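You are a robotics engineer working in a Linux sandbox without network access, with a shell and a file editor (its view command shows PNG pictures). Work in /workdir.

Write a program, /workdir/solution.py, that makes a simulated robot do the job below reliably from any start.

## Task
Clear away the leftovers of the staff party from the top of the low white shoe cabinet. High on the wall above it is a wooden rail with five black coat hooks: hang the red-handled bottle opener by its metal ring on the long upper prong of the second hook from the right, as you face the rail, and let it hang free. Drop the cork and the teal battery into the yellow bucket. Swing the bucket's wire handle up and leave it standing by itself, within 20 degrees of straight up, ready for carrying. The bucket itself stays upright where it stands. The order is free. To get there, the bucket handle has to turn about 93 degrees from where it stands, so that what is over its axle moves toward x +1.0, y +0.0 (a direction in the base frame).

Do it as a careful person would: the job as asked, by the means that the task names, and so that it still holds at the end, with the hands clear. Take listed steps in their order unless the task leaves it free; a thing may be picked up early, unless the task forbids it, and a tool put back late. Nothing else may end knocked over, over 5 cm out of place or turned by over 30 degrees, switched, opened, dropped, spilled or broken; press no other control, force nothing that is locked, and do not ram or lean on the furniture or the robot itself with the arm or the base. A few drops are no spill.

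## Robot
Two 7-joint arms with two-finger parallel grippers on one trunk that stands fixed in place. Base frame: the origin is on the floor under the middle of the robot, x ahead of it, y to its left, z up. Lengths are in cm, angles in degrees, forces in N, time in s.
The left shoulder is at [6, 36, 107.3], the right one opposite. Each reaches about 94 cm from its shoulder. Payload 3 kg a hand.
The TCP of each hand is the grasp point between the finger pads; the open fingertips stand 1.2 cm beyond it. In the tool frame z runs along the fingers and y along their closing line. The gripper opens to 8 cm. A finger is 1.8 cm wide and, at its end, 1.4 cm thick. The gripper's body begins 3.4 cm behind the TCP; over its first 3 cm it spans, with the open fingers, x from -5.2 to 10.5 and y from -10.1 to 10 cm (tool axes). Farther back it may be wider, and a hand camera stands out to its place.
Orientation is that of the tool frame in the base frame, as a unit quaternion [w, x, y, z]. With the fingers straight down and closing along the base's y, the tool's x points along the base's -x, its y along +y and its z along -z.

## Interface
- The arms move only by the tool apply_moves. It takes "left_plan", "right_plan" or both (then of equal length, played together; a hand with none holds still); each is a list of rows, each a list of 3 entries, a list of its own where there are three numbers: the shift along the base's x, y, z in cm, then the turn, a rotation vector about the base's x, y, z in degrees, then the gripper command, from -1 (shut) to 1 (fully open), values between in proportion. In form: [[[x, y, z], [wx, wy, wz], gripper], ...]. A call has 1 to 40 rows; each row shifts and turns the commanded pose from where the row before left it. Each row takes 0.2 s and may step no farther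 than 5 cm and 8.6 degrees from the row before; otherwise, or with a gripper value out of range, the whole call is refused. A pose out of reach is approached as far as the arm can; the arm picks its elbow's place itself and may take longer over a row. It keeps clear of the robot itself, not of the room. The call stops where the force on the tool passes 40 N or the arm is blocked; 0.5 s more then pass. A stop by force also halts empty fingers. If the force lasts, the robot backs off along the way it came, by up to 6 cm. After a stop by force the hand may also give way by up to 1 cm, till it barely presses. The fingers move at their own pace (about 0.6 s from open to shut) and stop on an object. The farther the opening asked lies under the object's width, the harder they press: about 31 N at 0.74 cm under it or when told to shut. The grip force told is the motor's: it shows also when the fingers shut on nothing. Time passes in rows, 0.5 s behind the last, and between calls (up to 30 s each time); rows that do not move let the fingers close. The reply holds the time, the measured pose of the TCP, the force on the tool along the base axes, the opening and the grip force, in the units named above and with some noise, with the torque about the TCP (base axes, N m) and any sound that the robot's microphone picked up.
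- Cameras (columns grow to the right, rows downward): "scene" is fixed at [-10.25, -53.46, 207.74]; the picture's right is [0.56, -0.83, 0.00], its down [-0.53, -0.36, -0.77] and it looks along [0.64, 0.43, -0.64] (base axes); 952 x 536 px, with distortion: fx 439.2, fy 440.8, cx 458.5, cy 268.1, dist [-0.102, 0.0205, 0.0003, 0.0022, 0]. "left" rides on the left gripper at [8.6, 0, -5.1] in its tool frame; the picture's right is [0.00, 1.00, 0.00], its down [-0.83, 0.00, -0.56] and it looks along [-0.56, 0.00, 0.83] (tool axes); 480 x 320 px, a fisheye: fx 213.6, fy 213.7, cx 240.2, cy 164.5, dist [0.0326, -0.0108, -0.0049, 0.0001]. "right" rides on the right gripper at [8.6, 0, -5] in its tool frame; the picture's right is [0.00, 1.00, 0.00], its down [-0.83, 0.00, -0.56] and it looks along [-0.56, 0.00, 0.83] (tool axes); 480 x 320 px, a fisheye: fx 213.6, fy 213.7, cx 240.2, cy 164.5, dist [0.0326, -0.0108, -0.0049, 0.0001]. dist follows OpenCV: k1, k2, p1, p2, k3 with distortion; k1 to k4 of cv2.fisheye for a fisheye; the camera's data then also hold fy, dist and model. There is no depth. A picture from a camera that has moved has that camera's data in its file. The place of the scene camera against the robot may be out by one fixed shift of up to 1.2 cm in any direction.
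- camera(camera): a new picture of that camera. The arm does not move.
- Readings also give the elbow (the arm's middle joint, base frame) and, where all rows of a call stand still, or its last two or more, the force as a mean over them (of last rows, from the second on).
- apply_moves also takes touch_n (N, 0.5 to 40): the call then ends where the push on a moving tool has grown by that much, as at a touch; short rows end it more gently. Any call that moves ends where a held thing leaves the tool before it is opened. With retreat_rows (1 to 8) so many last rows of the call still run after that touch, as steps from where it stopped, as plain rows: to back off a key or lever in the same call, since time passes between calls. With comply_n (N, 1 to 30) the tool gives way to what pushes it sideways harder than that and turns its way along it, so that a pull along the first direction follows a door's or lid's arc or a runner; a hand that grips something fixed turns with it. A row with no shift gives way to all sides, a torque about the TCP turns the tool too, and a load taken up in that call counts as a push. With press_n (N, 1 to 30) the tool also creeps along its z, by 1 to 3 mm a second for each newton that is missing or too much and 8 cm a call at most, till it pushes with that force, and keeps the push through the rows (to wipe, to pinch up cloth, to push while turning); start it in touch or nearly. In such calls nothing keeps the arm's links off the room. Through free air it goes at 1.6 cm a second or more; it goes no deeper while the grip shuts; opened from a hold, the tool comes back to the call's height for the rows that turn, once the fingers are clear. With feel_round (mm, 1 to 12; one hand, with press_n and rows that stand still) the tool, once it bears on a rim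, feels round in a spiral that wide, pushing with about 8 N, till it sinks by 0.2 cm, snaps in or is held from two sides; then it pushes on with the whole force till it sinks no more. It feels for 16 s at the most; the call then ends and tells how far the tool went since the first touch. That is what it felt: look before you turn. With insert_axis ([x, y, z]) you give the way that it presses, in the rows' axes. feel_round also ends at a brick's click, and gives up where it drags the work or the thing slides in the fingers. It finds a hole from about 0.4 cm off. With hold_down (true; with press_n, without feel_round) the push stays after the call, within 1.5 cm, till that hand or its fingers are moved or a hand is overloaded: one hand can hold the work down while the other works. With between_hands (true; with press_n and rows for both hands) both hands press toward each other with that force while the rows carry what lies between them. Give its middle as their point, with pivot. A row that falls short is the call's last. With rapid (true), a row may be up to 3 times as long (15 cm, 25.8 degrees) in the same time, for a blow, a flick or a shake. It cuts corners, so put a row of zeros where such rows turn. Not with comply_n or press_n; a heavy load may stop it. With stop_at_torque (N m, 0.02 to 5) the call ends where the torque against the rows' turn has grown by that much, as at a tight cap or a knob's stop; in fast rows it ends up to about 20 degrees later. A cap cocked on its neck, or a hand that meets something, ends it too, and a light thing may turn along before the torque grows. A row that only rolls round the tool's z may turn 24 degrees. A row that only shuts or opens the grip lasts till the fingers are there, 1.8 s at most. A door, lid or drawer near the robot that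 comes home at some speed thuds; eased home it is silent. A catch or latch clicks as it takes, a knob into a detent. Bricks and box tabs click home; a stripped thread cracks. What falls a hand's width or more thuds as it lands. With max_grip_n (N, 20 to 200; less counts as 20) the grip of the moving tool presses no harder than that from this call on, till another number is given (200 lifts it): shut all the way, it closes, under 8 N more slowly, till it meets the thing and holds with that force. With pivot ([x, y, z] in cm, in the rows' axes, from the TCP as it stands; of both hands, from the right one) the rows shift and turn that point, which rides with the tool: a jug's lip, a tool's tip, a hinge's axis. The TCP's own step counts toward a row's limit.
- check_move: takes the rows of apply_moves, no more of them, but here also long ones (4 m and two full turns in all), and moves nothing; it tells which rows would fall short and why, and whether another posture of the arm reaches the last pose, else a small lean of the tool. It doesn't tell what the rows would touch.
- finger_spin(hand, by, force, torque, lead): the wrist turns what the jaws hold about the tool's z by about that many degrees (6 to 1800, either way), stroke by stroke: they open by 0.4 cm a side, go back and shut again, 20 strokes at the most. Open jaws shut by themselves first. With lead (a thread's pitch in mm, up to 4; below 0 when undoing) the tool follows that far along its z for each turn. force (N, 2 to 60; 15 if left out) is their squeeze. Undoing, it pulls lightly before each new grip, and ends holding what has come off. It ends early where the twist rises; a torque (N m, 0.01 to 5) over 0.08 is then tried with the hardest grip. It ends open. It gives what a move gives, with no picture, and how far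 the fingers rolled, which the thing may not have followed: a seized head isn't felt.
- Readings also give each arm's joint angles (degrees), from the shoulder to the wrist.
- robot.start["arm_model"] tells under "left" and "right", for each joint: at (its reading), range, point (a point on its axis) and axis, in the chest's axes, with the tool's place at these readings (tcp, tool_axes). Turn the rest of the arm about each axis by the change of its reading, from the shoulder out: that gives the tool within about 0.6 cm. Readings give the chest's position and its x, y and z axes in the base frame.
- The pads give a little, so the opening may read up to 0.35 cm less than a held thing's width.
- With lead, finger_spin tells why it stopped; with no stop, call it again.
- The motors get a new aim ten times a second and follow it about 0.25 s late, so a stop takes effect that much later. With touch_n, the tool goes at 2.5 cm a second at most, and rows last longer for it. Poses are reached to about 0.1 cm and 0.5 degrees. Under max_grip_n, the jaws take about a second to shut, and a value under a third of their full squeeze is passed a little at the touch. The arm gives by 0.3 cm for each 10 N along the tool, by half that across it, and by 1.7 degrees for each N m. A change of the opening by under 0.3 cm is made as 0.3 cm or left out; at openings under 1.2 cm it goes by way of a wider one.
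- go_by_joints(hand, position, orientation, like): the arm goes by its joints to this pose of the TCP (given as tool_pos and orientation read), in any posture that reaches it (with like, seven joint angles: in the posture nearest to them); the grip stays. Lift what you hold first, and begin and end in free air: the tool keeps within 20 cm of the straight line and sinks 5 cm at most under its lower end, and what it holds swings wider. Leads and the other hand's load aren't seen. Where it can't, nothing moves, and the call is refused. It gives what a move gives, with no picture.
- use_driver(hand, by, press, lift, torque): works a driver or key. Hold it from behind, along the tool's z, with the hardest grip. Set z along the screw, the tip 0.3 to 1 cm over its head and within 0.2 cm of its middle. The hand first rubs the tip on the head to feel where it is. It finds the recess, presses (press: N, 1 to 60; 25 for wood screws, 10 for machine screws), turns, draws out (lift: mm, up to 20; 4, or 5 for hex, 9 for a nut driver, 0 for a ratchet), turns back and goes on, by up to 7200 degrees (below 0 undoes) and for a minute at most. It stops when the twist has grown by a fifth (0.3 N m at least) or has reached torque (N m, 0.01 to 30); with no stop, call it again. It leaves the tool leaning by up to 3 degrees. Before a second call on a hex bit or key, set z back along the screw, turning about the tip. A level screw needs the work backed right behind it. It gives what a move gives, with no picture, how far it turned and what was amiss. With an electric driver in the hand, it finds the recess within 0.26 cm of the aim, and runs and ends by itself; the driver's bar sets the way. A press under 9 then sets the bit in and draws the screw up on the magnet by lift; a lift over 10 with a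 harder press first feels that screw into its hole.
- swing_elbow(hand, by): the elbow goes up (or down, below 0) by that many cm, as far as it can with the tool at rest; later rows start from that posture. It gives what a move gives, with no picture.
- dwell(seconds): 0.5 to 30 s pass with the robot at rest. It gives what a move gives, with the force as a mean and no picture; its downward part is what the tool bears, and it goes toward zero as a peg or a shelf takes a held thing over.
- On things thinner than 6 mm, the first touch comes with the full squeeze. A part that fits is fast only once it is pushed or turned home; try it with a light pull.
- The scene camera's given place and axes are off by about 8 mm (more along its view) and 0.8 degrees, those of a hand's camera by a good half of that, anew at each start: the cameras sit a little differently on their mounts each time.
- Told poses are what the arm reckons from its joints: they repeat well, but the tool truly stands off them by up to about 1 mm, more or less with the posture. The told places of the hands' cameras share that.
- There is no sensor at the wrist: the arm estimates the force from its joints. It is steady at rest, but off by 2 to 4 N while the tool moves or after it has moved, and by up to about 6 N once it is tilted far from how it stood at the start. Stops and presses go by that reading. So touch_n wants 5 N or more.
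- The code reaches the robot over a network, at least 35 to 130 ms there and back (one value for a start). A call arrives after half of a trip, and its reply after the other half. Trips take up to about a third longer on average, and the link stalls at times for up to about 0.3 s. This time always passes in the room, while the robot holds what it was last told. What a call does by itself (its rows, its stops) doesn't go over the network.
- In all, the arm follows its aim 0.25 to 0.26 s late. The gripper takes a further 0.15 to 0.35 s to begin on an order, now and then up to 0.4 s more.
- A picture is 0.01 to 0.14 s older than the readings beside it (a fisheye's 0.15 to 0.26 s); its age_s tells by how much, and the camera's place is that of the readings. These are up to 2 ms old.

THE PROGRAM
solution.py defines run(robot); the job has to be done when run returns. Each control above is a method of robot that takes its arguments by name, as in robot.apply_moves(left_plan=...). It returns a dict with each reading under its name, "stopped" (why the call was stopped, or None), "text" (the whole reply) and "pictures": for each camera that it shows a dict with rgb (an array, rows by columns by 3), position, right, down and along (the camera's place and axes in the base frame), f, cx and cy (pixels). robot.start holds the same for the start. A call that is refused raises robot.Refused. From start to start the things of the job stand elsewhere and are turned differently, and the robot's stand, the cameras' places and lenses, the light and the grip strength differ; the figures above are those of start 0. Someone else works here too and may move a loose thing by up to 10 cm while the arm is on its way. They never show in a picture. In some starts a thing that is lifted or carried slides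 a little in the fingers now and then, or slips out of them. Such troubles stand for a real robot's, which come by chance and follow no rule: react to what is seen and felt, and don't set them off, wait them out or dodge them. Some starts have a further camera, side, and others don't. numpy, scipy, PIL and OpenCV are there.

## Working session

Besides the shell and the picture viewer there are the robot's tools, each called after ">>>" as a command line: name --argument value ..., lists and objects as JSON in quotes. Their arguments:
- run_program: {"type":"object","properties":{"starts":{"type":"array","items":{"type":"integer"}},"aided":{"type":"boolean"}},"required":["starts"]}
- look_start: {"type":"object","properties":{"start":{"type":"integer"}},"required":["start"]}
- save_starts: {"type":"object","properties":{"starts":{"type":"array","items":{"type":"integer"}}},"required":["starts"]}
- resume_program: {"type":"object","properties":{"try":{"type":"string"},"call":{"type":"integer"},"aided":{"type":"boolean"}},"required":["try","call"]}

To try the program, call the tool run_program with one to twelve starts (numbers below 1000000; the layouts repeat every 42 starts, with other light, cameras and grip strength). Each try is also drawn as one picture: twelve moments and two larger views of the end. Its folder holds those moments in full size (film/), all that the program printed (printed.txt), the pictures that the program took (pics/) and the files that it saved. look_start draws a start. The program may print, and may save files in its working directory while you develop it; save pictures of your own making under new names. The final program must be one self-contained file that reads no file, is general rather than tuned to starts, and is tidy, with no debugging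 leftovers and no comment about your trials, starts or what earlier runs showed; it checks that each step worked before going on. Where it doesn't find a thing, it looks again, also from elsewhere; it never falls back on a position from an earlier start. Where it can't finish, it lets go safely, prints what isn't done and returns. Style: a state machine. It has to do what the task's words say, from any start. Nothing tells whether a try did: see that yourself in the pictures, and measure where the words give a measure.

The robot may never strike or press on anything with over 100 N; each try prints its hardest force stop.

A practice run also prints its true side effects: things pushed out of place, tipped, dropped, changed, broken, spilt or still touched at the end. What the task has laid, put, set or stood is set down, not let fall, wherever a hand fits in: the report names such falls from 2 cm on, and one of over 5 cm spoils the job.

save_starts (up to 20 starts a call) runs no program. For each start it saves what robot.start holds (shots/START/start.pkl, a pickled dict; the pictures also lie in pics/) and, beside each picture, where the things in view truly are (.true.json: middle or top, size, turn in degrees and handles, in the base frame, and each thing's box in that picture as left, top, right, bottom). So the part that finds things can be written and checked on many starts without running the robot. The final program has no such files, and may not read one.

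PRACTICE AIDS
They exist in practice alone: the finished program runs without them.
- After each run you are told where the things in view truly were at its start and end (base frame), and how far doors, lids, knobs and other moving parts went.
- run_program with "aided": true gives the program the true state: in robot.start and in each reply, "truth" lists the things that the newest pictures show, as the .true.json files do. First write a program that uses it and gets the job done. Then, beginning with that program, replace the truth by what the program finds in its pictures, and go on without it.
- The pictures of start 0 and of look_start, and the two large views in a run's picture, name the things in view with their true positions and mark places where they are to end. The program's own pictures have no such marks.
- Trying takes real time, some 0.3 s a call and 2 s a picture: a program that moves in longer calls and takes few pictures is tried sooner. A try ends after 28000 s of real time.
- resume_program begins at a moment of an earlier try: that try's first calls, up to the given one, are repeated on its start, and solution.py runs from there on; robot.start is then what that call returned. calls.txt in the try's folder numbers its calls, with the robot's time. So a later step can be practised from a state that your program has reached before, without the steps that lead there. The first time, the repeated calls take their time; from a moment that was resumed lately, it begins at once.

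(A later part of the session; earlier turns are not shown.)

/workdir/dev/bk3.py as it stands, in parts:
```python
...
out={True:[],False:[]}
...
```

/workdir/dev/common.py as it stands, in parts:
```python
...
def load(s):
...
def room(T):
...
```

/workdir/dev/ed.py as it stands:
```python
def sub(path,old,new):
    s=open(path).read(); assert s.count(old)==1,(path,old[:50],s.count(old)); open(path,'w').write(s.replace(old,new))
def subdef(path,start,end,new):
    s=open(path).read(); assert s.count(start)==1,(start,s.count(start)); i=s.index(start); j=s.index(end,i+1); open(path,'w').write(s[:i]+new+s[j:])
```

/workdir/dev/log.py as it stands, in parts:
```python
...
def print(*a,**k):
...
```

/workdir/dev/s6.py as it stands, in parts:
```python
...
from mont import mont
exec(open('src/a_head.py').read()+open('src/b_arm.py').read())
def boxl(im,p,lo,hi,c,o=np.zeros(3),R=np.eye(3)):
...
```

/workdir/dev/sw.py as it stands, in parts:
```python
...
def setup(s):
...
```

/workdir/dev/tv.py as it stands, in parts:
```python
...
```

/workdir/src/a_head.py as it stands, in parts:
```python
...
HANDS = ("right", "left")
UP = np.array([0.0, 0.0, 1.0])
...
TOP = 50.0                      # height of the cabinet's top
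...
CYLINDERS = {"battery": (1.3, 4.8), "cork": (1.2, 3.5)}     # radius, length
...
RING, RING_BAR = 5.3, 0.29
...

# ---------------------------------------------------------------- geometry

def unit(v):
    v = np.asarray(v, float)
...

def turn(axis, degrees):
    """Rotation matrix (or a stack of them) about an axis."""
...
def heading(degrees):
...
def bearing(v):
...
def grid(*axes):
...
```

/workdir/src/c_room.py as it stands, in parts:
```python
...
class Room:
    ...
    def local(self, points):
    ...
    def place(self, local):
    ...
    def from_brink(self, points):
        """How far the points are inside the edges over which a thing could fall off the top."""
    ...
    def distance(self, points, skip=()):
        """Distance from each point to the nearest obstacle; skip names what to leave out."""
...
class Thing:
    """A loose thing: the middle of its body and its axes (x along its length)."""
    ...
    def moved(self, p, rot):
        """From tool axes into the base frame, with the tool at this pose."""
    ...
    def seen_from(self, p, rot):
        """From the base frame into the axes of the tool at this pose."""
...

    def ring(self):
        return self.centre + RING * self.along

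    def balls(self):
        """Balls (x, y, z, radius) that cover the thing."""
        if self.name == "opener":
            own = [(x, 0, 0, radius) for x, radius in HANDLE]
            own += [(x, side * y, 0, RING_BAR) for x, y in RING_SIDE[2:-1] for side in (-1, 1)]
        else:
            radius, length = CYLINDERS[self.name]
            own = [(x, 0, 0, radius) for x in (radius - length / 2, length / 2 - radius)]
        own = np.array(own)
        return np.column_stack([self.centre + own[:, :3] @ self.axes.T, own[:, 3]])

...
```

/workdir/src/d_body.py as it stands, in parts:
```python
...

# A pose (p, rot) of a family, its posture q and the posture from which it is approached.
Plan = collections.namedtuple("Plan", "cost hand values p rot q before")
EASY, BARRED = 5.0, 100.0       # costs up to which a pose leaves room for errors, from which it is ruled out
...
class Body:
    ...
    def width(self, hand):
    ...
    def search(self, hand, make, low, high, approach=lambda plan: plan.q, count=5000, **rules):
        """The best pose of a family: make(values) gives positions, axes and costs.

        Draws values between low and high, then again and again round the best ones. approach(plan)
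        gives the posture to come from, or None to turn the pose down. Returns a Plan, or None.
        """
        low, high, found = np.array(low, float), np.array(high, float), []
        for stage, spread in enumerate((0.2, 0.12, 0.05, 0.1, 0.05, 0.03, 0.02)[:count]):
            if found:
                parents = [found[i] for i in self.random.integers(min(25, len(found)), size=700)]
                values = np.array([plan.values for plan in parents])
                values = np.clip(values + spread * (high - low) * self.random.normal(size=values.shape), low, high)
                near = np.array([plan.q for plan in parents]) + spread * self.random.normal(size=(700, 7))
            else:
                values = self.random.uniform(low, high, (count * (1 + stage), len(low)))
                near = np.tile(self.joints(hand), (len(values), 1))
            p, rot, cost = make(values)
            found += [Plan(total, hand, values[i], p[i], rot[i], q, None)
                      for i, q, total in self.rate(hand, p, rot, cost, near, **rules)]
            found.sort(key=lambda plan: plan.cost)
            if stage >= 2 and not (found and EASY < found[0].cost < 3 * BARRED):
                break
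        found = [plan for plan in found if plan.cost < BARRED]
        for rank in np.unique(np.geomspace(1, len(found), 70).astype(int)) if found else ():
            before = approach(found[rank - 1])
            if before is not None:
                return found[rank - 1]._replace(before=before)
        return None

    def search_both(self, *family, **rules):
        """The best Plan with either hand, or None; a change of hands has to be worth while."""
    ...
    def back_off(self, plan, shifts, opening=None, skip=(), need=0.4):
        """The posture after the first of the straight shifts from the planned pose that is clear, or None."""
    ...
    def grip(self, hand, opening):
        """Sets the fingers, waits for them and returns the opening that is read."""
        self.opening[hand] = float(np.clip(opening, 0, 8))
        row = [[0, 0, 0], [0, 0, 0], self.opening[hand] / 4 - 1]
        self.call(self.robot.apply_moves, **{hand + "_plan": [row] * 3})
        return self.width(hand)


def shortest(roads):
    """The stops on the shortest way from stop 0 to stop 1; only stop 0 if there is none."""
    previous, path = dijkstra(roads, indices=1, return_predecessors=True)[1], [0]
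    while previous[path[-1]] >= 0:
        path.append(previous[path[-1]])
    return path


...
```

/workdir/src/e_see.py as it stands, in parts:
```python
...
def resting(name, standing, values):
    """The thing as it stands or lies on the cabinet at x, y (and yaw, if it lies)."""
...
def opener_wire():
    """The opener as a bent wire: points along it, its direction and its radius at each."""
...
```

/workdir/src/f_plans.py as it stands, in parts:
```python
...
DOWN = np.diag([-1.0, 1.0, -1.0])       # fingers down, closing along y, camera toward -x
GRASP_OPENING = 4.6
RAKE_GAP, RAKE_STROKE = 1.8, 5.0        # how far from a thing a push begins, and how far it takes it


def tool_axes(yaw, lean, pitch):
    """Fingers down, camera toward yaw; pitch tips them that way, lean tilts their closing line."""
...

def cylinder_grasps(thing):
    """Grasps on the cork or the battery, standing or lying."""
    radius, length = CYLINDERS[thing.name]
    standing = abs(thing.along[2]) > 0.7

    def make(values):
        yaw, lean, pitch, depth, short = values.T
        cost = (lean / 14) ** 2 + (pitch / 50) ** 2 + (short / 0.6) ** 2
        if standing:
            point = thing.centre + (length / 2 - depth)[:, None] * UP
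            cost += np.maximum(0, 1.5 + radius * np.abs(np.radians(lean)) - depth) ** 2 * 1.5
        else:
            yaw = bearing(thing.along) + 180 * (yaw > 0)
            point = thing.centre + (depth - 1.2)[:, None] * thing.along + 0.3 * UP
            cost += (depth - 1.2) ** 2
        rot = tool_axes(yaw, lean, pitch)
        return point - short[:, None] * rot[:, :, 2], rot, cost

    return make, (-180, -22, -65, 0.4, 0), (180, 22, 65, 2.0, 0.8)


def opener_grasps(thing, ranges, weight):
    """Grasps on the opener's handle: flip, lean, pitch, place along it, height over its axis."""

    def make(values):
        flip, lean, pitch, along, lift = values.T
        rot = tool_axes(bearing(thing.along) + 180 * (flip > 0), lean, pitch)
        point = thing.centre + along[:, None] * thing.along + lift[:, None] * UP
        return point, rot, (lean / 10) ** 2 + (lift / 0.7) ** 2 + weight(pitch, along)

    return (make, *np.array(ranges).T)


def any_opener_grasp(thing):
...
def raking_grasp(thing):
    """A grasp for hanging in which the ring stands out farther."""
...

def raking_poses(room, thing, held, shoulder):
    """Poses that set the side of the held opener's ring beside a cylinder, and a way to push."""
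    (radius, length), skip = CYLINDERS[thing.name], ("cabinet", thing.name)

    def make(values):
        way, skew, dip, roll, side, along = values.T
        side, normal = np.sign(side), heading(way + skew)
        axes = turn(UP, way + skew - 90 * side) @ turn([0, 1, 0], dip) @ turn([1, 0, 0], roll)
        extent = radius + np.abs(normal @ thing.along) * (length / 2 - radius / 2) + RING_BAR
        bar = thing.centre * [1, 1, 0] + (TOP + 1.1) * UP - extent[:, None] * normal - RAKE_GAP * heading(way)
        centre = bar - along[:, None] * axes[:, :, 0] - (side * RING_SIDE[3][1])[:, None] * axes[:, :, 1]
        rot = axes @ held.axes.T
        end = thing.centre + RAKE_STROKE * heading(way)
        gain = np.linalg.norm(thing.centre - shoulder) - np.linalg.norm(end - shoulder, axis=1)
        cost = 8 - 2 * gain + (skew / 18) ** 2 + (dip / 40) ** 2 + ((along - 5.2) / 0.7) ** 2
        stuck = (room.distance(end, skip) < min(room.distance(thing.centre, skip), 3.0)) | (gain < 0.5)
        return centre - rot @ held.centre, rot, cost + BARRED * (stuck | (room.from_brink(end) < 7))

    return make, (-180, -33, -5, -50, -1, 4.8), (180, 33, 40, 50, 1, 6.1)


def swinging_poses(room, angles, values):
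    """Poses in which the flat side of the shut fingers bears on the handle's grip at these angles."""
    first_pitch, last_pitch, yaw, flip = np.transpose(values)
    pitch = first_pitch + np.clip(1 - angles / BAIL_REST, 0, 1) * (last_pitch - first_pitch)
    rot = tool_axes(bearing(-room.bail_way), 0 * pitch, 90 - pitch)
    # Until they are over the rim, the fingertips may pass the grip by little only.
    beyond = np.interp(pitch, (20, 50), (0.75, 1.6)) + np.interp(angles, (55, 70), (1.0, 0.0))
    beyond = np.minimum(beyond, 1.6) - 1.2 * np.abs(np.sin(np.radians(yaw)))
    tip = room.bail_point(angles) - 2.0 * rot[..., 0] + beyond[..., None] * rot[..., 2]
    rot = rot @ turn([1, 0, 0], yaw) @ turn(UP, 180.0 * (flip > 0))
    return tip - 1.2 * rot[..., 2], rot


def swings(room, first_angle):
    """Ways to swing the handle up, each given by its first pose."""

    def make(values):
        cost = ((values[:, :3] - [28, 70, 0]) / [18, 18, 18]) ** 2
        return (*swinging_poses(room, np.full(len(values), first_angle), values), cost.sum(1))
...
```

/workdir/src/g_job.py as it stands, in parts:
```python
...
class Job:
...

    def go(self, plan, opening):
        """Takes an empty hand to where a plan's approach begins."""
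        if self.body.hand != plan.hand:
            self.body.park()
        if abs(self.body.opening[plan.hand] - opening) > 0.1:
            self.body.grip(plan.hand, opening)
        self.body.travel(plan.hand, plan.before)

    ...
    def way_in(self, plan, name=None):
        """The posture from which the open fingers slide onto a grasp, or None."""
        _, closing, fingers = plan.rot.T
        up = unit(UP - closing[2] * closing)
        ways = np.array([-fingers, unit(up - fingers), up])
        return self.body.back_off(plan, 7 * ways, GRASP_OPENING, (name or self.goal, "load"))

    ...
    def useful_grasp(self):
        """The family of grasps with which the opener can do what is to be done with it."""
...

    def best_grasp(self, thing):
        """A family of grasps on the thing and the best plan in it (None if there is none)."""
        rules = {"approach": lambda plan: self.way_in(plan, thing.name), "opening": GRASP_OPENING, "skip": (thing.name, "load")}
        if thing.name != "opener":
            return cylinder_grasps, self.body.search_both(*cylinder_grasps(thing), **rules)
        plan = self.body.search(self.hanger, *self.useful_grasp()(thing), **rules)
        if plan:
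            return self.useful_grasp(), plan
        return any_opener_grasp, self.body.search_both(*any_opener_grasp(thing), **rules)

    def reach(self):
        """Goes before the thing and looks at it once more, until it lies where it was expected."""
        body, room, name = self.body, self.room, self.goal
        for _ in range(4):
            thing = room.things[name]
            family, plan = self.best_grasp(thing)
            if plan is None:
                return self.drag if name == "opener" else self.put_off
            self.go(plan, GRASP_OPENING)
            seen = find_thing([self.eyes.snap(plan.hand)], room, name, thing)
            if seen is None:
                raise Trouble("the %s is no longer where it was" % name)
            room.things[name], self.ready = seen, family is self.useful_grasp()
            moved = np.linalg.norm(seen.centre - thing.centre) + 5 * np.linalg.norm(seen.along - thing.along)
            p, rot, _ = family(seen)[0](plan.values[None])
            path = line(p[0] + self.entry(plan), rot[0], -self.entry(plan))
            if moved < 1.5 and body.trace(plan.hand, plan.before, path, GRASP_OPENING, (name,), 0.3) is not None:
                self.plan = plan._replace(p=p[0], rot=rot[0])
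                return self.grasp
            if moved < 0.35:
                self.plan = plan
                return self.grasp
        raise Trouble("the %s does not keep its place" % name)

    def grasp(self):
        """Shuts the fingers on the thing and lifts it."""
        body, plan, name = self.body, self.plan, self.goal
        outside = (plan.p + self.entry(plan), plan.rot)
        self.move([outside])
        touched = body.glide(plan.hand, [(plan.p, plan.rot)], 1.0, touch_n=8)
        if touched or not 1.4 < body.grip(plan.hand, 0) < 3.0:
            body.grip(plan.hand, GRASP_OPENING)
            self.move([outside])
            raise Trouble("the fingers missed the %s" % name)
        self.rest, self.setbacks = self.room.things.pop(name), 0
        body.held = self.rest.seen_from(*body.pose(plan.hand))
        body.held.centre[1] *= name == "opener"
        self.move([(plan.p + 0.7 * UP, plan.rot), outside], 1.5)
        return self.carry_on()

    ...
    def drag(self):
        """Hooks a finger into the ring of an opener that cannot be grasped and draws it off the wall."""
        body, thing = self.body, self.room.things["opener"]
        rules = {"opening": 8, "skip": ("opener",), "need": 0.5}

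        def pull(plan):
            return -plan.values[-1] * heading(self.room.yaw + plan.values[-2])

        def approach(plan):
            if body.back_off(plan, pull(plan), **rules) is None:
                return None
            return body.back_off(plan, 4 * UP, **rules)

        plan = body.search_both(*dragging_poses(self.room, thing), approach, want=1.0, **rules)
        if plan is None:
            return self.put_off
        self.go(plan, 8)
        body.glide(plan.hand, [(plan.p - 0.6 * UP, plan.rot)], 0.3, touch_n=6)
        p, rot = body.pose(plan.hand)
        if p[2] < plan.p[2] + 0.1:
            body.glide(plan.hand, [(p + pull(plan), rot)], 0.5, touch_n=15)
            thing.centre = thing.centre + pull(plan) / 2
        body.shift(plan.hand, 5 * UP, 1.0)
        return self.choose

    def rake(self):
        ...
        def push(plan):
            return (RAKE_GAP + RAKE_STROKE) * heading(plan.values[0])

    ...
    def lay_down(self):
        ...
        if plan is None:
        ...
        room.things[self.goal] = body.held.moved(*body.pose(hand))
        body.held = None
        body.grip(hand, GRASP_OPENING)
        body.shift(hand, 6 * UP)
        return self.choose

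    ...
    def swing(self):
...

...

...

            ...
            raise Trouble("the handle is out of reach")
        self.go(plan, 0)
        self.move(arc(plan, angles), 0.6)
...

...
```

```bash
cd /workdir; grep -v "see [co]\|held\|bucket [12]" runs/018_start27/log.txt | cut -c1-170 | sed -n 5,75p; echo ======; grep -v "see [co]\|held\|bucket [12]" runs/018_start30/log.txt | cut -c1-170 | sed -n 5,70p
```

```text
      see battery 2 err [-0.15  0.44  0.  ] up 1.0
      room err [0.1  0.89] 0.2 ['battery', 'cork', 'opener']
[8|15s|cpu 4] locate battery right
      plan Eyes right None
      see battery 1 err [-0.18  0.2   0.  ] up 1.0
      see battery 2 err [-0.1   0.19  0.  ] up 1.0
      see battery 2 err [-0.1   0.19  0.  ] up 1.0
[21|34s|cpu 6] reach battery left
      plan cylinder_grasps left ('4.3', [75.2, -5.5, 53.2, 1.5, 0.4], [21, 85, -25, 77, -51, 37, -44])
      plan cylinder_grasps right None
      see battery 1 err [0.07 0.11 0.  ] up 1.0
      plan cylinder_grasps left None
      plan cylinder_grasps right None
[25|39s|cpu 8] put_off battery left
[25|39s|cpu 8] locate cork left
      see battery 2 err [0.05 0.35 0.  ] up 1.0
[32|50s|cpu 10] reach cork left
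      plan cylinder_grasps left ('1.7', [8.4, -0.4, 16.5, 1.0, 0.3], [12, 90, -6, 59, -1, 16, -159])
[36|56s|cpu 11] grasp cork left
      grip 2.08
[40|64s|cpu 11] drop cork left
      plan dropping_places left ('0.9', [77.1, -3.2, 2.1, 178.2, 0.4, 4.1], [-15, 30, -8, 144, 2, 7, -126])
[49|81s|cpu 12] check_bucket cork left
[52|85s|cpu 14] find_hook opener left
      tip [ -8.01 -14.77 169.74] [ 71.31  37.22 169.74] left
[70|111s|cpu 18] locate opener left
      see battery 2 err [-0.27  0.24  0.  ] up 1.0
[77|120s|cpu 20] reach opener left
      plan opener_grasps left None
      plan opener_grasps left ('3.6', [-1.0, -0.0, -2.3, -2.8, 0.6], [25, 79, -22, 89, 56, 24, 85])
      plan opener_grasps right None
[82|127s|cpu 21] grasp opener left
      grip 2.15
[86|135s|cpu 21] recover opener left
[88|139s|cpu 21] locate opener left
      see battery 2 err [-0.21 -0.46  0.  ] up 1.0
[95|147s|cpu 23] reach opener left
      plan opener_grasps left None
      plan opener_grasps left ('3.5', [-0.4, 0.0, -0.6, -2.6, 0.8], [23, 79, -20, 88, 54, 23, 82])
      plan opener_grasps right None
[98|152s|cpu 25] grasp opener left
      grip 2.11
[102|160s|cpu 25] lay_down opener left
      plan laying_places left ('3.1', [-21.1, -9.6, 163.6], [37, 83, -18, 79, -24, 52, -33])
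      stop: stopped in row 9 (left hand): the force on the tool changed by as much [58.89 29.1  51.78] [-0.6 -0.6  0.5]
[110|175s|cpu 26] locate opener left
      see battery 2 err [-0.24 -0.01  0.  ] up 1.0
[117|185s|cpu 28] reach opener left
      plan opener_grasps left ('3.3', [-1.0, -0.0, 47.3, -5.6, 0.6], [35, 83, -15, 77, -26, 55, -31])
[121|191s|cpu 29] grasp opener left
      grip 2.11
[125|199s|cpu 29] rake opener left
      plan cylinder_grasps left None
      plan raking_poses left None
[125|199s|cpu 31] hang opener left
      plan threading_poses left ('1.5', [-0.1, 49.0, 1.4], [23, -4, -7, 83, -97, 61, -97])
      plan threading_poses left ('1.4', [0.3, 49.0, 0.3], [17, -7, -4, 90, -109, 55, -80])
      plan threading_poses left ('1.3', [0.6, 49.3, 0.4], [17, -6, -5, 87, -104, 52, -82])
      stop: stopped in row 6 (left hand): the force on the tool changed by as much [ 67.07  33.07 158.24] [-1.8  6.6 -0.4]
[144|229s|cpu 35] check_hook opener left
[148|235s|cpu 36] locate battery left
      see battery 1 err [-0.05  0.27  0.  ] up 1.0
      see battery 2 err [0.07 0.24 0.  ] up 1.0
      see battery 2 err [0.07 0.24 0.  ] up 1.0
[159|251s|cpu 38] reach battery left
      plan cylinder_grasps left None
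      plan cylinder_grasps right None
[159|251s|cpu 39] put_off battery left
[159|251s|cpu 39] locate battery left
      see battery 1 err [-0.04  0.29  0.  ] up 1.0
      see battery 2 err [0.03 0.26 0.  ] up 1.0
======
      see battery 2 err [0.15 0.12 0.  ] up 1.0
      room err [0.09 0.31] 0.0 ['battery', 'cork', 'opener']
[7|10s|cpu 4] locate battery right
      see battery 1 err [-0.05  0.13  0.  ] up 1.0
      see battery 2 err [-0.02  0.1   0.  ] up 1.0
      see battery 2 err [-0.02  0.1   0.  ] up 1.0
[14|19s|cpu 6] reach battery right
      plan cylinder_grasps right ('0.2', [-140.9, -0.2, -9.8, 1.4, 0.0], [-11, 86, 5, 63, 6, 25, -56])
      see battery 1 err [-0.05  0.04  0.  ] up 1.0
[18|24s|cpu 7] grasp battery right
      grip 2.54
[22|32s|cpu 7] drop battery right
      plan dropping_places right ('0.8', [-15.7, -4.5, 2.1, 120.2, 0.8, 3.7], [24, 71, 7, 58, -7, 47, -134])
[25|37s|cpu 8] recover battery right
[27|41s|cpu 8] locate battery right
      see battery 1 err [-0.15  0.29  0.  ] up 0.0
      see battery 2 err [-0.1   0.19  0.  ] up 0.0
      see battery 2 err [-0.1   0.19  0.  ] up 0.0
[35|52s|cpu 10] reach battery right
      plan cylinder_grasps right None
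      plan cylinder_grasps left None
[35|52s|cpu 10] put_off battery right
[35|52s|cpu 10] locate cork right
      see battery 2 err [-0.15  0.13  0.  ] up 0.0
[44|65s|cpu 12] reach cork right
      plan cylinder_grasps right ('5.5', [176.6, -0.6, -24.7, 0.5, 0.6], [-6, 98, 2, 45, -8, 12, 4])
      plan cylinder_grasps left None
      plan cylinder_grasps right ('1.1', [-122.9, 0.4, 0.1, 1.1, 0.2], [-6, 85, 0, 63, 0, 32, -63])
[51|76s|cpu 15] grasp cork right
      grip 2.11
[55|83s|cpu 15] drop cork right
      plan dropping_places right ('0.7', [-52.9, -8.6, 2.9, 42.2, 1.0, 4.0], [29, 71, -2, 59, 0, 41, -98])
[64|101s|cpu 16] check_bucket cork right
[67|104s|cpu 17] find_hook opener right
      tip [ -8.19 -14.06 170.02] [ 81.5  -28.9  170.02] right
[85|127s|cpu 20] locate opener right
      see battery 2 err [-0.11  0.25  0.  ] up 0.0
[94|139s|cpu 22] reach opener right
      plan opener_grasps right None
      plan opener_grasps right ('3.4', [-0.3, 0.0, -0.5, -3.0, 0.7], [8, 82, -8, 74, 18, 25, 13])
      plan opener_grasps left None
[99|146s|cpu 24] grasp opener right
      grip 2.2
[103|154s|cpu 24] lay_down opener right
      plan laying_places right ('3.1', [-26.7, -27.0, -69.5], [-30, 84, 10, 71, 39, 55, 33])
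      stop: stopped in row 9 (right hand): the force on the tool changed by as muc [ 62.9  -44.81  51.76] [-0.1 -0.5  0.6]
[108|164s|cpu 24] locate opener right
      see battery 2 err [-0.04  0.38  0.  ] up 0.0
[114|172s|cpu 26] reach opener right
      plan opener_grasps right ('3.4', [-1.0, 0.0, 46.2, -5.5, 0.7], [-31, 84, 12, 71, 36, 54, 34])
[118|177s|cpu 27] grasp opener right
      grip 2.16
[122|185s|cpu 27] rake opener right
      plan cylinder_grasps right None
      plan raking_poses right ('4.3', [-174.4, -24.0, 19.4, -40.5, 0.6, 5.4], [8, 93, 9, 47, 87, 13, 6])
      see battery 1 err [0.01 0.   0.  ] up 0.0
      see battery 1 err [-0.02 -0.08  0.  ] up 0.0
      plan cylinder_grasps right None
      plan raking_poses right None
[131|201s|cpu 30] hang opener right
      plan threading_poses right ('1.3', [-1.0, 49.5, 0.7], [4, 10, 0, 76, -11, -6, -164])
      plan threading_poses right ('0.9', [1.5, 49.1, -1.1], [6, 12, -2, 79, -4, -18, -170])
      stop: stopped in row 4 (right hand): the force on the tool changed by as muc [ 75.74 -29.15 158.3 ] [-1.1  0.6 -0.1]
[147|230s|cpu 33] check_hook opener right
[152|238s|cpu 33] locate battery right
      plan Eyes left ('7.7', [31.0, -46.3, 28.7, 41.5], [52, 88, 0, 52, -102, 57, -70])
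```

```bash
cd /workdir; export OMP_NUM_THREADS=1 OPENBLAS_NUM_THREADS=1; cp -r src /tmp/src_v3; cat > dev/map.py <<'EOF'
import sys; sys.path.insert(0,'dev')
from sw import *
def placements():
    seen={}
    for s in range(42):
        d,T=load(s); seen.setdefault(tuple(np.round(T['bucket']['centre'][:2],0)),[]).append(s)
    return seen
def way_in(b,plan,name,opening):
    _, closing, fingers = plan.rot.T; up = unit(UP - closing[2] * closing)
    return b.back_off(plan, 7*np.array([-fingers, unit(up - fingers), up]), opening, (name, "load"))
if __name__=='__main__':
    P=placements(); keys=sorted(P)[int(sys.argv[1])::2]; out={}
    for k in keys:
        b,T=setup(P[k][0]); room=b.room; room.things={}; print(k,P[k]); 
        for u in(-1.6,-3,-5,-8,-12,-18,-26):
            row=''
            for v in range(34,-36,-4):
                c=room.place([u,v,0]); d=np.linalg.norm((c-room.bucket)[:2])
                if d<12.2: row+='  O'; continue
                if v>10: row+='   '; continue
                t=resting('battery',True,c); best=None
                for h in HANDS:
                    pl=b.search(h,*cylinder_grasps(t),approach=lambda p:way_in(b,p,'battery',4.6),opening=4.6,skip=('battery','load'))
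                    if pl: best=pl; break
                row+='%3.0f'%best.cost if best else '  #'; out[P[k][0],u,v]=best and best.cost
            print('%5.1f'%u,row,flush=True)
    pickle.dump(out,open('/tmp/map%s.pkl'%sys.argv[1],'wb'))
EOF
(python3 dev/map.py 0 > /tmp/a.txt & python3 dev/map.py 1 > /tmp/b.txt; wait); cat /tmp/a.txt /tmp/b.txt | sed 's/np.float64//g'
```

```text
((46.0), (53.0)) [6, 22, 27]
 -1.6                     #  #  #  #  9  5  5  5  5  #  #  #
 -3.0               O  O  #  #  #  #  5  3  3  2  3  7  #  #
 -5.0            O  O  O  O  #  #  6  3  1  1  1  1  3  #  #
 -8.0            O  O  O  O  O  6  3  1  1  0  0  0  1  5  #
-12.0         O  O  O  O  O  O  6  2  1  0  0  0  0  0  2  #
-18.0         O  O  O  O  O  O  4  1  1  0  0  0  0  0  0  2
-26.0               O  O  5  2  1  1  0  0  0  0  0  0  0  0
((50.0), (-50.0)) [16]
 -1.6                     #  #  #  #  7  5  5  5  4  5  5  4
 -3.0               O  O  #  #  #  #  4  3  3  3  3  3  2  2
 -5.0            O  O  O  O  #  #  6  2  2  2  1  1  1  1  1
 -8.0            O  O  O  O  O  8  3  2  1  1  1  0  0  0  0
-12.0         O  O  O  O  O  O  5  1  1  0  0  0  0  0  0  0
-18.0         O  O  O  O  O  O  5  1  1  0  0  0  0  0  0  0
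-26.0               O  O  #  7  2  1  1  1  1  0  0  0  0  0
((53.0), (53.0)) [13]
 -1.6                     #  #  #  # 11  9  #  #  #  #  #  #
 -3.0               O  O  #  #  #  #  6  6  7  #  #  #  #  #
 -5.0            O  O  O  O  #  #  7  3  3  3  6  #  #  #  #
 -8.0            O  O  O  O  O  #  3  2  2  1  2  #  #  #  #
-12.0         O  O  O  O  O  O  8  2  1  1  0  1  2  #  #  #
-18.0         O  O  O  O  O  O  5  1  1  0  0  0  0  2  #  #
-26.0               O  O  6  2  1  1  0  0  0  0  0  0  1  #
((70.0), (-5.0)) [3, 15, 17, 18, 26, 37]
 -1.6                     #  #  #  #  #  8  8  8  8 10  #  #
 -3.0               O  O  #  #  #  #  7  4  3  3  4  4  5  #
 -5.0            O  O  O  O  #  #  8  4  1  1  1  1  1  2  2
 -8.0            O  O  O  O  O  8  3  2  1  0  0  0  0  0  1
-12.0         O  O  O  O  O  O  7  2  1  0  0  0  0  0  0  0
-18.0         O  O  O  O  O  O  5  1  0  0  0  0  0  0  0  0
-26.0               O  O  8  3  1  0  0  0  0  0  0  0  0  0
((70.0), (5.0)) [0, 5]
 -1.6                     #  #  #  #  #  #  #  9  8  8  8  9
 -3.0               O  O  #  #  #  #  #  6  4  4  3  3  4  4
 -5.0            O  O  O  O  #  # 11  6  2  1  1  1  1  1  1
 -8.0            O  O  O  O  O  #  4  2  1  0  0  0  0  0  0
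-12.0         O  O  O  O  O  O  8  2  1  0  0  0  0  0  0  0
-18.0         O  O  O  O  O  O  5  1  0  0  0  0  0  0  0  0
-26.0               O  O  7  3  1  0  0  0  0  0  0  0  0  0
((75.0), (-5.0)) [35, 38]
 -1.6                     #  #  #  #  #  #  #  #  #  #  #  #
 -3.0               O  O  #  #  #  #  #  #  #  #  #  #  #  #
 -5.0            O  O  O  O  #  #  #  #  #  #  #  #  #  #  #
 -8.0            O  O  O  O  O  #  9  5  3  2  2  3  3  4  #
-12.0         O  O  O  O  O  O 15  2  2  1  0  0  0  1  1  1
-18.0         O  O  O  O  O  O  5  1  0  0  0  0  0  0  0  0
-26.0               O  O  7  3  1  0  0  0  0  0  0  0  0  0
((75.0), (5.0)) [20]
 -1.6                     #  #  #  #  #  #  #  #  #  #  #  #
 -3.0               O  O  #  #  #  #  #  #  #  #  #  #  #  #
 -5.0            O  O  O  O  #  #  #  #  #  #  #  #  #  #  #
 -8.0            O  O  O  O  O  #  #  #  5  3  3  2  2  2  3
-12.0         O  O  O  O  O  O  #  4  2  1  1  1  0  0  0  0
-18.0         O  O  O  O  O  O  5  1  1  0  0  0  0  0  0  0
-26.0               O  O  7  3  1  0  0  0  0  0  0  0  0  0
((50.0), (-57.0)) [1]
 -1.6                     #  #  #  #  7  5  5  5  4  4  4  4
 -3.0               O  O  #  #  #  #  4  3  3  2  2  2  2  2
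 -5.0            O  O  O  O  #  #  6  2  1  1  1  1  1  1  1
 -8.0            O  O  O  O  O  7  3  1  1  1  1  0  0  0  0
-12.0         O  O  O  O  O  O  5  1  1  0  0  0  0  0  0  0
-18.0         O  O  O  O  O  O  5  1  0  0  0  0  0  0  0  0
-26.0               O  O  #  4  1  1  1  0  0  0  0  0  0  0
((50.0), (50.0)) [8, 23, 34, 40]
 -1.6                     #  #  #  # 10  7  6  8  #  #  #  #
 -3.0               O  O  #  #  #  #  5  4  3  4  #  #  #  #
 -5.0            O  O  O  O  #  #  6  2  2  1  1  5  #  #  #
 -8.0            O  O  O  O  O  8  2  1  1  1  1  2  #  #  #
-12.0         O  O  O  O  O  O  7  1  1  1  0  0  1  2  #  #
-18.0         O  O  O  O  O  O  5  1  1  0  0  0  0  1  3  #
-26.0               O  O  5  2  1  1  0  0  0  0  0  0  1  3
((65.0), (25.0)) [2, 4, 10, 12, 14, 28, 32, 36, 39]
 -1.6                     #  #  #  #  #  #  #  8  6  5  4  4
 -3.0               O  O  #  #  #  #  #  #  6  4  3  2  2  2
 -5.0            O  O  O  O  #  # 14  9  5  2  1  1  1  1  1
 -8.0            O  O  O  O  O  #  6  5  2  1  0  0  0  0  0
-12.0         O  O  O  O  O  O 11  3  1  0  0  0  0  0  0  0
-18.0         O  O  O  O  O  O  5  1  0  0  0  0  0  0  0  0
-26.0               O  O  6  2  1  0  0  0  0  0  0  0  0  0
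((70.0), (0.0)) [7, 9, 11, 19, 21, 29, 31]
 -1.6                     #  #  #  #  # 10  8  8  8  8  9  #
 -3.0               O  O  #  #  #  #  8  4  4  3  3  4  4  5
 -5.0            O  O  O  O  #  #  9  5  1  1  1  1  1  1  2
 -8.0            O  O  O  O  O 10  3  2  1  0  0  0  0  0  0
-12.0         O  O  O  O  O  O  7  2  1  0  0  0  0  0  0  0
-18.0         O  O  O  O  O  O  5  1  0  0  0  0  0  0  0  0
-26.0               O  O  7  3  1  0  0  0  0  0  0  0  0  0
((70.0), (20.0)) [25, 41]
 -1.6                     #  #  #  #  #  #  #  #  #  # 10  8
 -3.0               O  O  #  #  #  #  #  #  #  #  #  5  4  4
 -5.0            O  O  O  O  #  #  #  #  #  #  4  3  2  1  1
 -8.0            O  O  O  O  O  #  #  #  4  2  1  1  1  0  0
-12.0         O  O  O  O  O  O  #  6  2  1  0  0  0  0  0  0
-18.0         O  O  O  O  O  O  6  1  0  0  0  0  0  0  0  0
-26.0               O  O  7  2  1  0  0  0  0  0  0  0  0  0
((75.0), (0.0)) [30]
 -1.6                     #  #  #  #  #  #  #  #  #  #  #  #
 -3.0               O  O  #  #  #  #  #  #  #  #  #  #  #  #
 -5.0            O  O  O  O  #  #  #  #  #  #  #  #  #  #  #
 -8.0            O  O  O  O  O  #  #  7  3  3  2  2  2  3  4
-12.0         O  O  O  O  O  O 16  3  1  1  0  0  0  0  1  1
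-18.0         O  O  O  O  O  O  5  1  0  0  0  0  0  0  0  0
-26.0               O  O  7  3  1  0  0  0  0  0  0  0  0  0
((75.0), (15.0)) [24, 33]
 -1.6                     #  #  #  #  #  #  #  #  #  #  #  #
 -3.0               O  O  #  #  #  #  #  #  #  #  #  #  #  #
 -5.0            O  O  O  O  #  #  #  #  #  #  #  #  #  #  #
 -8.0            O  O  O  O  O  #  #  #  #  #  6  4  3  2  2
-12.0         O  O  O  O  O  O  #  #  9  3  2  1  1  1  0  0
-18.0         O  O  O  O  O  O  7  1  1  0  0  0  0  0  0  0
-26.0               O  O  7  2  1  0  0  0  0  0  0  0  0  0
```

```bash
cd /workdir; export OMP_NUM_THREADS=1 OPENBLAS_NUM_THREADS=1; cat > /tmp/e.py <<'EOF'
import sys; sys.path.insert(0,'dev')
from ed import *
f='src/f_plans.py'
sub(f,'''GRASP_OPENING = 4.6
RAKE_GAP, RAKE_STROKE = 1.8, 5.0        # how far from a thing a push begins, and how far it takes it
''','''GRASP_PLAY = 2.3                        # how much wider than a thing the fingers open for it
GRASP_OPENING = 2.3 + GRASP_PLAY
RAKE_STROKE = 4.5                       # how far one push takes a thing
''')
subdef(f,'def cylinder_grasps(','def opener_grasps(','''def cylinder_grasps(thing, endwise=False):
    """Grasps across the cork or the battery, standing or lying."""
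    radius, length = CYLINDERS[thing.name]

    def make(values):
        yaw, lean, pitch, depth, short = values.T
        cost = (lean / 14) ** 2 + (pitch / 50) ** 2 + (short / 0.6) ** 2
        if thing.standing():
            point = thing.centre + (length / 2 - depth)[:, None] * UP
            cost += np.maximum(0, 1.5 + radius * np.abs(np.radians(lean)) - depth) ** 2 * 1.5
        else:
            yaw = bearing(thing.along) + 180 * (yaw > 0) + 90 * endwise
            point = thing.centre + (depth - 1.2)[:, None] * thing.along * (not endwise) + 0.3 * UP
            cost += (depth - 1.2) ** 2 + (lean / 4) ** 2 * endwise
        rot = tool_axes(yaw, lean, pitch)
        return point - short[:, None] * rot[:, :, 2], rot, cost

    return make, (-180, -22, -65, 0.4, 0), (180, 22, 65, 2.0, 0.8)


def endwise_grasps(thing):
    """Grasps on both ends of a lying cork or battery, as when it has rolled against something."""
    return cylinder_grasps(thing, endwise=True)


''')
subdef(f,'def raking_poses(','def swinging_poses(','''def raking_poses(room, thing, held, shoulder):
    """Poses that set the held opener's ring behind a cylinder, and a way to push it toward easy reach."""
    wire, _, radii = opener_wire()
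    wire, radii = wire[::2] - [RING, 0, 0], radii[::2]
    foot, balls, skip = thing.centre * [1, 1, 0], thing.balls(), ("cabinet", thing.name)
    places = room.place(grid(np.arange(-22, -9, 2.0), np.arange(-28, 29, 2.0), [TOP + 2]))
    places = places[room.distance(places, skip) > 9]
    goal = places[np.linalg.norm(places - shoulder, axis=1).argmin()]

    def make(values):
        way, yaw, dip, roll, aside, gap = values.T
        # In axes whose x is the way of the push: how far the opener goes until it touches, and where.
        onward, axes = turn(UP, way), turn(UP, yaw) @ turn([0, 1, 0], dip) @ turn([1, 0, 0], roll)
        points = wire @ axes.transpose(0, 2, 1)
        ring = np.column_stack([np.zeros_like(gap), aside, TOP + 0.95 - points[..., 2].min(1)])
        points += ring[:, None]
        x, y, z = np.moveaxis(((balls[:, :3] - foot) @ onward)[:, None] - points[:, :, None], -1, 0)
        span, rows, cost, runs = radii + balls[:, 3], np.arange(len(values)), 0, []
        for error in (-0.5, 0, 0.5):
            square = span ** 2 - (y + error) ** 2 - z ** 2
            run = np.where(square > 0, x - np.sqrt(np.abs(square)), 50).reshape(len(values), -1)
            i, j = np.divmod(run.argmin(1), len(balls))
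            runs.append(run.min(1))
            glancing = np.abs(y[rows, i, j] + error) / span[i, j]
            toppling = np.maximum(0, points[rows, i, 2] - TOP - 1.6)
            cost += (glancing / 0.55) ** 2 + (toppling / 0.5) ** 2 + BARRED * (runs[-1] == 50)
        ring[:, 0] = np.min(runs, 0) - gap
        axes = onward @ axes
        rot = axes @ held.axes.T
        end = thing.centre + RAKE_STROKE * heading(way)
        gain = np.linalg.norm(thing.centre - goal) - np.linalg.norm(end - goal, axis=1)
        stuck = (room.distance(end, skip) < min(room.distance(thing.centre, skip), 3.0)) | (gain < 0.3)
        cost += 1.5 * (RAKE_STROKE - gain) + (1.5 - gap) ** 2 + BARRED * (stuck | (room.from_brink(end) < 7))
        return foot + np.einsum("nij,nj->ni", onward, ring) - rot @ held.ring(), rot, cost

    return make, (-180, -180, -5, -180, -2, 0.35), (180, 180, 90, 180, 2, 1.5)


''')
f='src/c_room.py'
sub(f,'''    def ring(self):''','''    def standing(self):
        return abs(self.along[2]) > 0.7

    def ring(self):''')
sub(f,'for x in (radius - length / 2, length / 2 - radius)]','for x in (radius - length / 2, 0, length / 2 - radius)]')
f='src/d_body.py'
sub(f,'''# A pose (p, rot) of a family, its posture q and the posture from which it is approached.
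Plan = collections.namedtuple("Plan", "cost hand values p rot q before")''','''# A pose (p, rot) of a family, its posture q, the fingers' opening and the posture to come from.
Plan = collections.namedtuple("Plan", "cost hand values p rot q opening before")''')
sub(f,'q, None)\n                      for','q, rules.get("opening"), None)\n                      for')
sub(f,'''def shortest(''','''    def release(self, by=GRASP_PLAY):
        self.held = None
        self.grip(self.hand, self.width(self.hand) + by)


def shortest(''')
sub(f,'''        return self.width(hand)


    def release''','''        return self.width(hand)

    def release''')
sub('src/f_plans.py','''GRASP_PLAY = 2.3                        # how much wider than a thing the fingers open for it
GRASP_OPENING = 2.3 + GRASP_PLAY
''','')
sub('src/a_head.py','''

# ---------------------------------------------------------------- geometry''','''
GRASP_PLAY = 2.3                    # how much wider than a thing the fingers open for it
GRASP_OPENING = 2.3 + GRASP_PLAY    # across the cork, the battery or the opener's handle


# ---------------------------------------------------------------- geometry''')
f='src/g_job.py'
sub(f,'''    def go(self, plan, opening):''','''    def go(self, plan):''')
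sub(f,'''        if abs(self.body.opening[plan.hand] - opening) > 0.1:
            self.body.grip(plan.hand, opening)''','''        if abs(self.body.opening[plan.hand] - plan.opening) > 0.1:
            self.body.grip(plan.hand, plan.opening)''')
sub(f,'7 * ways, GRASP_OPENING,','7 * ways, plan.opening,')
subdef(f,'    def best_grasp(','    def reach(','''    def best_grasp(self, thing):
        """A family of grasps on the thing and the best plan in it (None if there is none)."""
        body = self.body
        rules = {"approach": lambda plan: self.way_in(plan, thing.name), "skip": (thing.name, "load")}
        if thing.name == "opener":
            plan = body.search(self.hanger, *self.useful_grasp()(thing), opening=GRASP_OPENING, **rules)
            if plan:
                return self.useful_grasp(), plan
            return any_opener_grasp, body.search_both(*any_opener_grasp(thing), opening=GRASP_OPENING, **rules)
        plan = body.search_both(*cylinder_grasps(thing), opening=GRASP_OPENING, **rules)
        if not thing.standing() and (plan is None or plan.cost > 2.5):
            other = body.search_both(*endwise_grasps(thing), opening=CYLINDERS[thing.name][1] + GRASP_PLAY, **rules)
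            if other and (plan is None or other.cost < plan.cost):
                return endwise_grasps, other
        return cylinder_grasps, plan

''')
sub(f,'self.go(plan, GRASP_OPENING)','self.go(plan)')
sub(f,'self.go(plan, 8)','self.go(plan)')
sub(f,'self.go(plan, 0)','self.go(plan)')
sub(f,'path, GRASP_OPENING, (name,), 0.3)','path, plan.opening, (name,), 0.3)')
sub(f,'''        if touched or not 1.4 < body.grip(plan.hand, 0) < 3.0:
            body.grip(plan.hand, GRASP_OPENING)''','''        if touched or abs(body.grip(plan.hand, 0) + GRASP_PLAY - plan.opening) > 0.8:
            body.grip(plan.hand, plan.opening)''')
sub(f,'return (RAKE_GAP + RAKE_STROKE) * heading(plan.values[0])','return (plan.values[-1] + RAKE_STROKE) * heading(plan.values[0])')
sub(f,'''        body.held = None
        body.grip(hand, GRASP_OPENING)
''','''        body.release()
''')
sub(f,'''        body.held = None
        body.grip(hand, 6)
''','''        body.release(3.3)
''')
sub(f,'''                body.held = None
                body.grip(hand, 5.5)
''','''                body.release(3.3)
''')
sub(f,'''            body.held = None
            body.grip(body.hand, GRASP_OPENING)
''','''            body.release()
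''')
EOF
python3 /tmp/e.py; cat > dev/rk2.py <<'EOF'
import sys; sys.path.insert(0,'dev')
from map import *
def pushed(room,thing,held,plan,by):
    wire,_,radii=opener_wire(); o=held.moved(plan.p,plan.rot); W=o.centre+wire@o.axes.T; n=int(np.linalg.norm(by)/0.1); zmax=0
    t=Thing(thing.name,thing.centre.copy(),thing.axes); way=unit(by)
    for k in range(n):
        W=W+by/n
        for _ in range(5):
            B=t.balls(); d=B[None,:,:3]-W[:,None]; pen=radii+B[:,3]-np.linalg.norm(d,axis=2); i,j=np.unravel_index(pen.argmax(),pen.shape)
            if pen[i,j]<0.01: break
            nrm=unit(d[i,j]*[1,1,0]); ang=(bearing(nrm)-bearing(way)+180)%360-180; zmax=max(zmax,W[i,2]-TOP)
            t.centre=t.centre+min(pen[i,j],0.1)*heading(bearing(nrm)-np.clip(ang,-12,12))
            l=room.local(t.centre); l[0]=min(l[0],0.4-1.3); t.centre=room.place(l)
            r=(t.centre-room.bucket)*[1,1,0]; t.centre=t.centre+unit(r)*max(0,12.1-np.linalg.norm(r))
    return t,zmax
def trial(s,u,v,verbose=False,name='battery'):
    b,T=setup(s); room=b.room; t=resting(name,True,room.place([u,v,0])); room.things={name:t}
    tip=room.place([-8,-14,170]); hand=min(HANDS,key=lambda h:np.linalg.norm(b.arms[h].shoulder-tip)); b.hand=hand
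    o=resting('opener',False,[0,0,0]); make,lo,hi=raking_grasp(o); p,R,_=make((lo+hi)[None]/2); b.held=o.seen_from(p[0],R[0]); b.readings[hand+'_width']=2.1
    log=[]
    def push(plan): return (plan.values[-1] + RAKE_STROKE) * heading(plan.values[0])
    def approach(plan):
        if b.back_off(plan, push(plan), skip=(name,)) is None: return None
        return b.back_off(plan, 6 * UP, skip=(name,))
    for k in range(8):
        g=b.search(hand,*cylinder_grasps(t),approach=lambda p:way_in(b,p,name,4.6),opening=4.6,skip=(name,'load')) if k else None
        if g and g.cost<EASY+k/2: return 'ok %.1f'%g.cost,log
        plan=b.search(hand,*raking_poses(room,t,b.held,b.arms[hand].shoulder),approach,skip=(name,),need=0.45,want=1.0)
        if plan is None: return ('ok* %.1f'%g.cost if g else 'FAIL'),log
        t,z=pushed(room,t,b.held,plan,push(plan)); room.things[name]=t
        log.append('%.0f%s>%s'%(plan.cost,plan.values.round(1).tolist() if verbose else '',room.local(t.centre)[:2].round(1).tolist())+(' z%.1f'%z if z>2 else ''))
    return 'LONG',log
if __name__=='__main__':
    M={**pickle.load(open('/tmp/map0.pkl','rb')),**pickle.load(open('/tmp/map1.pkl','rb'))}
    cells=[k for k in sorted(M) if M[k] is None]; cells=[cells[i] for i in np.random.default_rng(0).permutation(len(cells))][:int(sys.argv[2])]
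    for k in cells[int(sys.argv[1])::2]:
        t0=time.time(); r,log=trial(*k); print(k,r,' '.join(log),'%.0fs'%(time.time()-t0),flush=True)
EOF
(timeout 560 python3 dev/rk2.py 0 60 > /tmp/a.txt & timeout 560 python3 dev/rk2.py 1 60 > /tmp/b.txt; wait); sort /tmp/a.txt /tmp/b.txt | cut -c1-170
```

```text
(0, -3, 2) ok 2.4 5>[-7.1, 0.8] 3>[-10.7, -1.3] 3s
(0, -8, 2) ok 3.2 4>[-10.9, -0.4] z4.2 1s
(1, -3, -2) ok 3.8 2>[-7.4, -1.5] 1s
(13, -1.6, -14) ok 3.5 5>[-1.3, -10.3] 7>[-1.8, -7.8] z2.4 6>[-2.9, -3.6] 5>[-5.3, 0.2] 1>[-9.8, -0.2] 12s
(13, -1.6, 6) FAIL  1s
(13, -18, -30) ok 1.3 1>[-18.6, -25.6] 2s
(13, -26, -34) FAIL  1s
(13, -3, -26) ok 2.0 5>[-2.8, -21.9] 4>[-3.1, -17.4] 2>[-6.2, -14.1] 3s
(13, -8, -22) ok 0.9 1>[-11.2, -18.8] 1s
(13, -8, -30) ok 2.8 4>[-6.6, -26.5] 4>[-5.6, -22.9] 2>[-8.3, -19.4] 2s
(16, -1.6, 6) FAIL  1s
(16, -3, -2) ok 3.2 3>[-7.4, -2.3] 1s
(16, -3, 6) FAIL  2s
(2, -1.6, -10) ok 4.2 4>[-1.6, -14.5] 4>[-2.6, -18.8] 2s
(2, -1.6, -2) ok 6.9 4>[-1.4, -6.2] z2.0 5>[-1.3, -10.3] z2.2 5>[-0.9, -13.2] 5>[-0.9, -17.5] 5>[-0.9, -21.9] 6>[-0.9, -26.2] 8s
(2, -1.6, 2) FAIL  1s
(2, -3, -2) ok 0.8 3>[-3.2, -6.3] 2>[-4.4, -10.6] 1>[-7.5, -13.9] 3s
(20, -1.6, -2) ok 2.7 4>[-1.6, -6.4] 5>[-2.1, -10.7] z2.1 4>[-2.4, -15.0] 4>[-3.5, -19.1] z2.1 2>[-7.9, -19.1] 4s
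(20, -1.6, -26) ok 2.3 8>[-2.2, -21.8] 5>[-3.4, -25.8] 2>[-7.9, -25.8] 4s
(20, -1.6, 10) FAIL  1s
(20, -3, 6) FAIL  1s
(24, -1.6, -22) ok 1.3 6>[-2.2, -26.3] 5>[-4.9, -29.9] 1>[-9.4, -29.5] 5s
(24, -1.6, -34) ok 1.9 6>[-1.6, -30.4] 7>[-2.6, -26.2] 5>[-4.3, -30.3] 1>[-8.7, -29.5] 6s
(24, -12, -2) ok 3.0 1>[-13.5, -6.2] 1s
(24, -12, 2) ok 6.0 7>[-16.4, 1.3] 6>[-12.7, -0.7] 2>[-12.5, -5.1] 7s
(24, -3, -26) ok 3.8 3>[-7.5, -26.0] 1s
(24, -3, -34) ok 1.1 3>[-5.4, -30.2] 1>[-9.8, -29.4] 2s
(24, -3, 10) FAIL  0s
(24, -5, -26) ok 1.5 1>[-9.5, -26.0] 1s
(24, -8, -10) ok 3.0 1>[-10.7, -13.5] 1s
(24, -8, -14) ok 1.6 1>[-11.0, -17.3] 1s
(24, -8, -6) ok 1.4 1>[-10.1, -9.9] 1>[-12.3, -13.8] 3s
(25, -1.6, -14) ok 0.9 5>[-1.6, -18.5] 5>[-2.9, -22.7] 2>[-7.4, -22.7] 3s
(25, -1.6, -26) ok 5.0 7>[-1.3, -28.4] 9>[-1.2, -24.7] 7>[-1.3, -28.9] 8>[-1.9, -25.1] z2.4 6>[-2.0, -29.0] 6>[-3.1, -25.7] z2.4 10s
(25, -1.6, -6) LONG 4>[-0.9, -9.9] z2.1 5>[-0.9, -14.0] 5>[-0.9, -18.1] 5>[-0.9, -22.5] 6>[-1.0, -26.8] 9>[-0.9, -23.7] 8>[-0.9, -28.0] 9>[-0.9, -26.3] z2.4 8s
(25, -12, 2) ok 1.6 6>[-16.1, 1.2] 5>[-20.4, 0.2] 6s
(25, -3, -18) ok 1.5 2>[-7.5, -18.0] 2s
(25, -3, -22) ok 0.9 2>[-7.5, -22.0] 2s
(25, -3, 6) FAIL  1s
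(3, -1.6, 10) FAIL  1s
(3, -1.6, 6) FAIL  1s
(3, -3, -34) ok 1.5 2>[-5.2, -30.1] 1s
(30, -1.6, -22) ok 7.6 7>[-1.1, -18.9] 8>[-0.9, -22.6] 8>[-0.9, -18.9] 10>[-1.6, -23.1] z2.4 7>[-2.4, -18.8] 4>[-6.0, -21.5] z2.4 9s
(30, -1.6, -34) ok 3.1 4>[-2.2, -29.7] 4>[-3.4, -25.5] 2>[-7.3, -23.3] 2s
(30, -3, -26) ok 3.1 2>[-7.5, -26.0] 2s
(30, -5, -14) ok 1.3 1>[-9.5, -14.0] 2s
(30, -5, -22) ok 1.2 1>[-9.5, -21.7] 1s
(30, -5, -34) ok 3.5 1>[-7.7, -30.5] 2s
(35, -1.6, -14) ok 2.1 7>[-3.8, -17.9] z2.5 1>[-8.3, -17.9] 3s
(35, -1.6, -22) ok 0.9 6>[-2.2, -17.6] 5>[-5.7, -20.5] 1>[-10.0, -19.3] 4s
(35, -1.6, -26) ok 1.5 5>[-2.4, -21.7] 5>[-4.5, -17.8] 1>[-8.9, -17.0] 3s
(35, -3, -22) ok 3.2 2>[-7.5, -22.0] 2s
(35, -3, -26) ok 3.9 3>[-7.4, -25.1] 1s
(35, -3, -30) ok 2.4 3>[-4.2, -26.1] z2.2 1>[-8.3, -24.4] 2s
(35, -5, -34) ok 1.1 1>[-7.0, -30.0] 1>[-10.4, -27.1] 2s
(6, -1.6, -26) ok 4.9 3>[-1.8, -21.6] 1s
(6, -3, -30) ok 6.4 3>[-2.1, -26.7] 4>[-1.0, -23.5] 5>[-0.9, -19.1] 4s
(7, -1.6, -2) ok 5.7 5>[-0.9, -5.5] 6>[-0.9, -9.6] 9>[-0.9, -13.8] 7>[-0.9, -18.0] 10>[-0.9, -21.9] 8>[-2.1, -17.5] z2.4 8s
(7, -1.6, 2) LONG 6>[-0.9, -1.9] 8>[-0.9, -6.1] 5>[-0.9, -10.2] 6>[-0.9, -14.4] 7>[-0.9, -18.5] 8>[-0.9, -22.7] 8>[-0.9, -18.7] 9>[-2.6, -22.9] z2.4 10s
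(7, -5, 2) ok 4.8 3>[-8.8, 0.8] 2s
```

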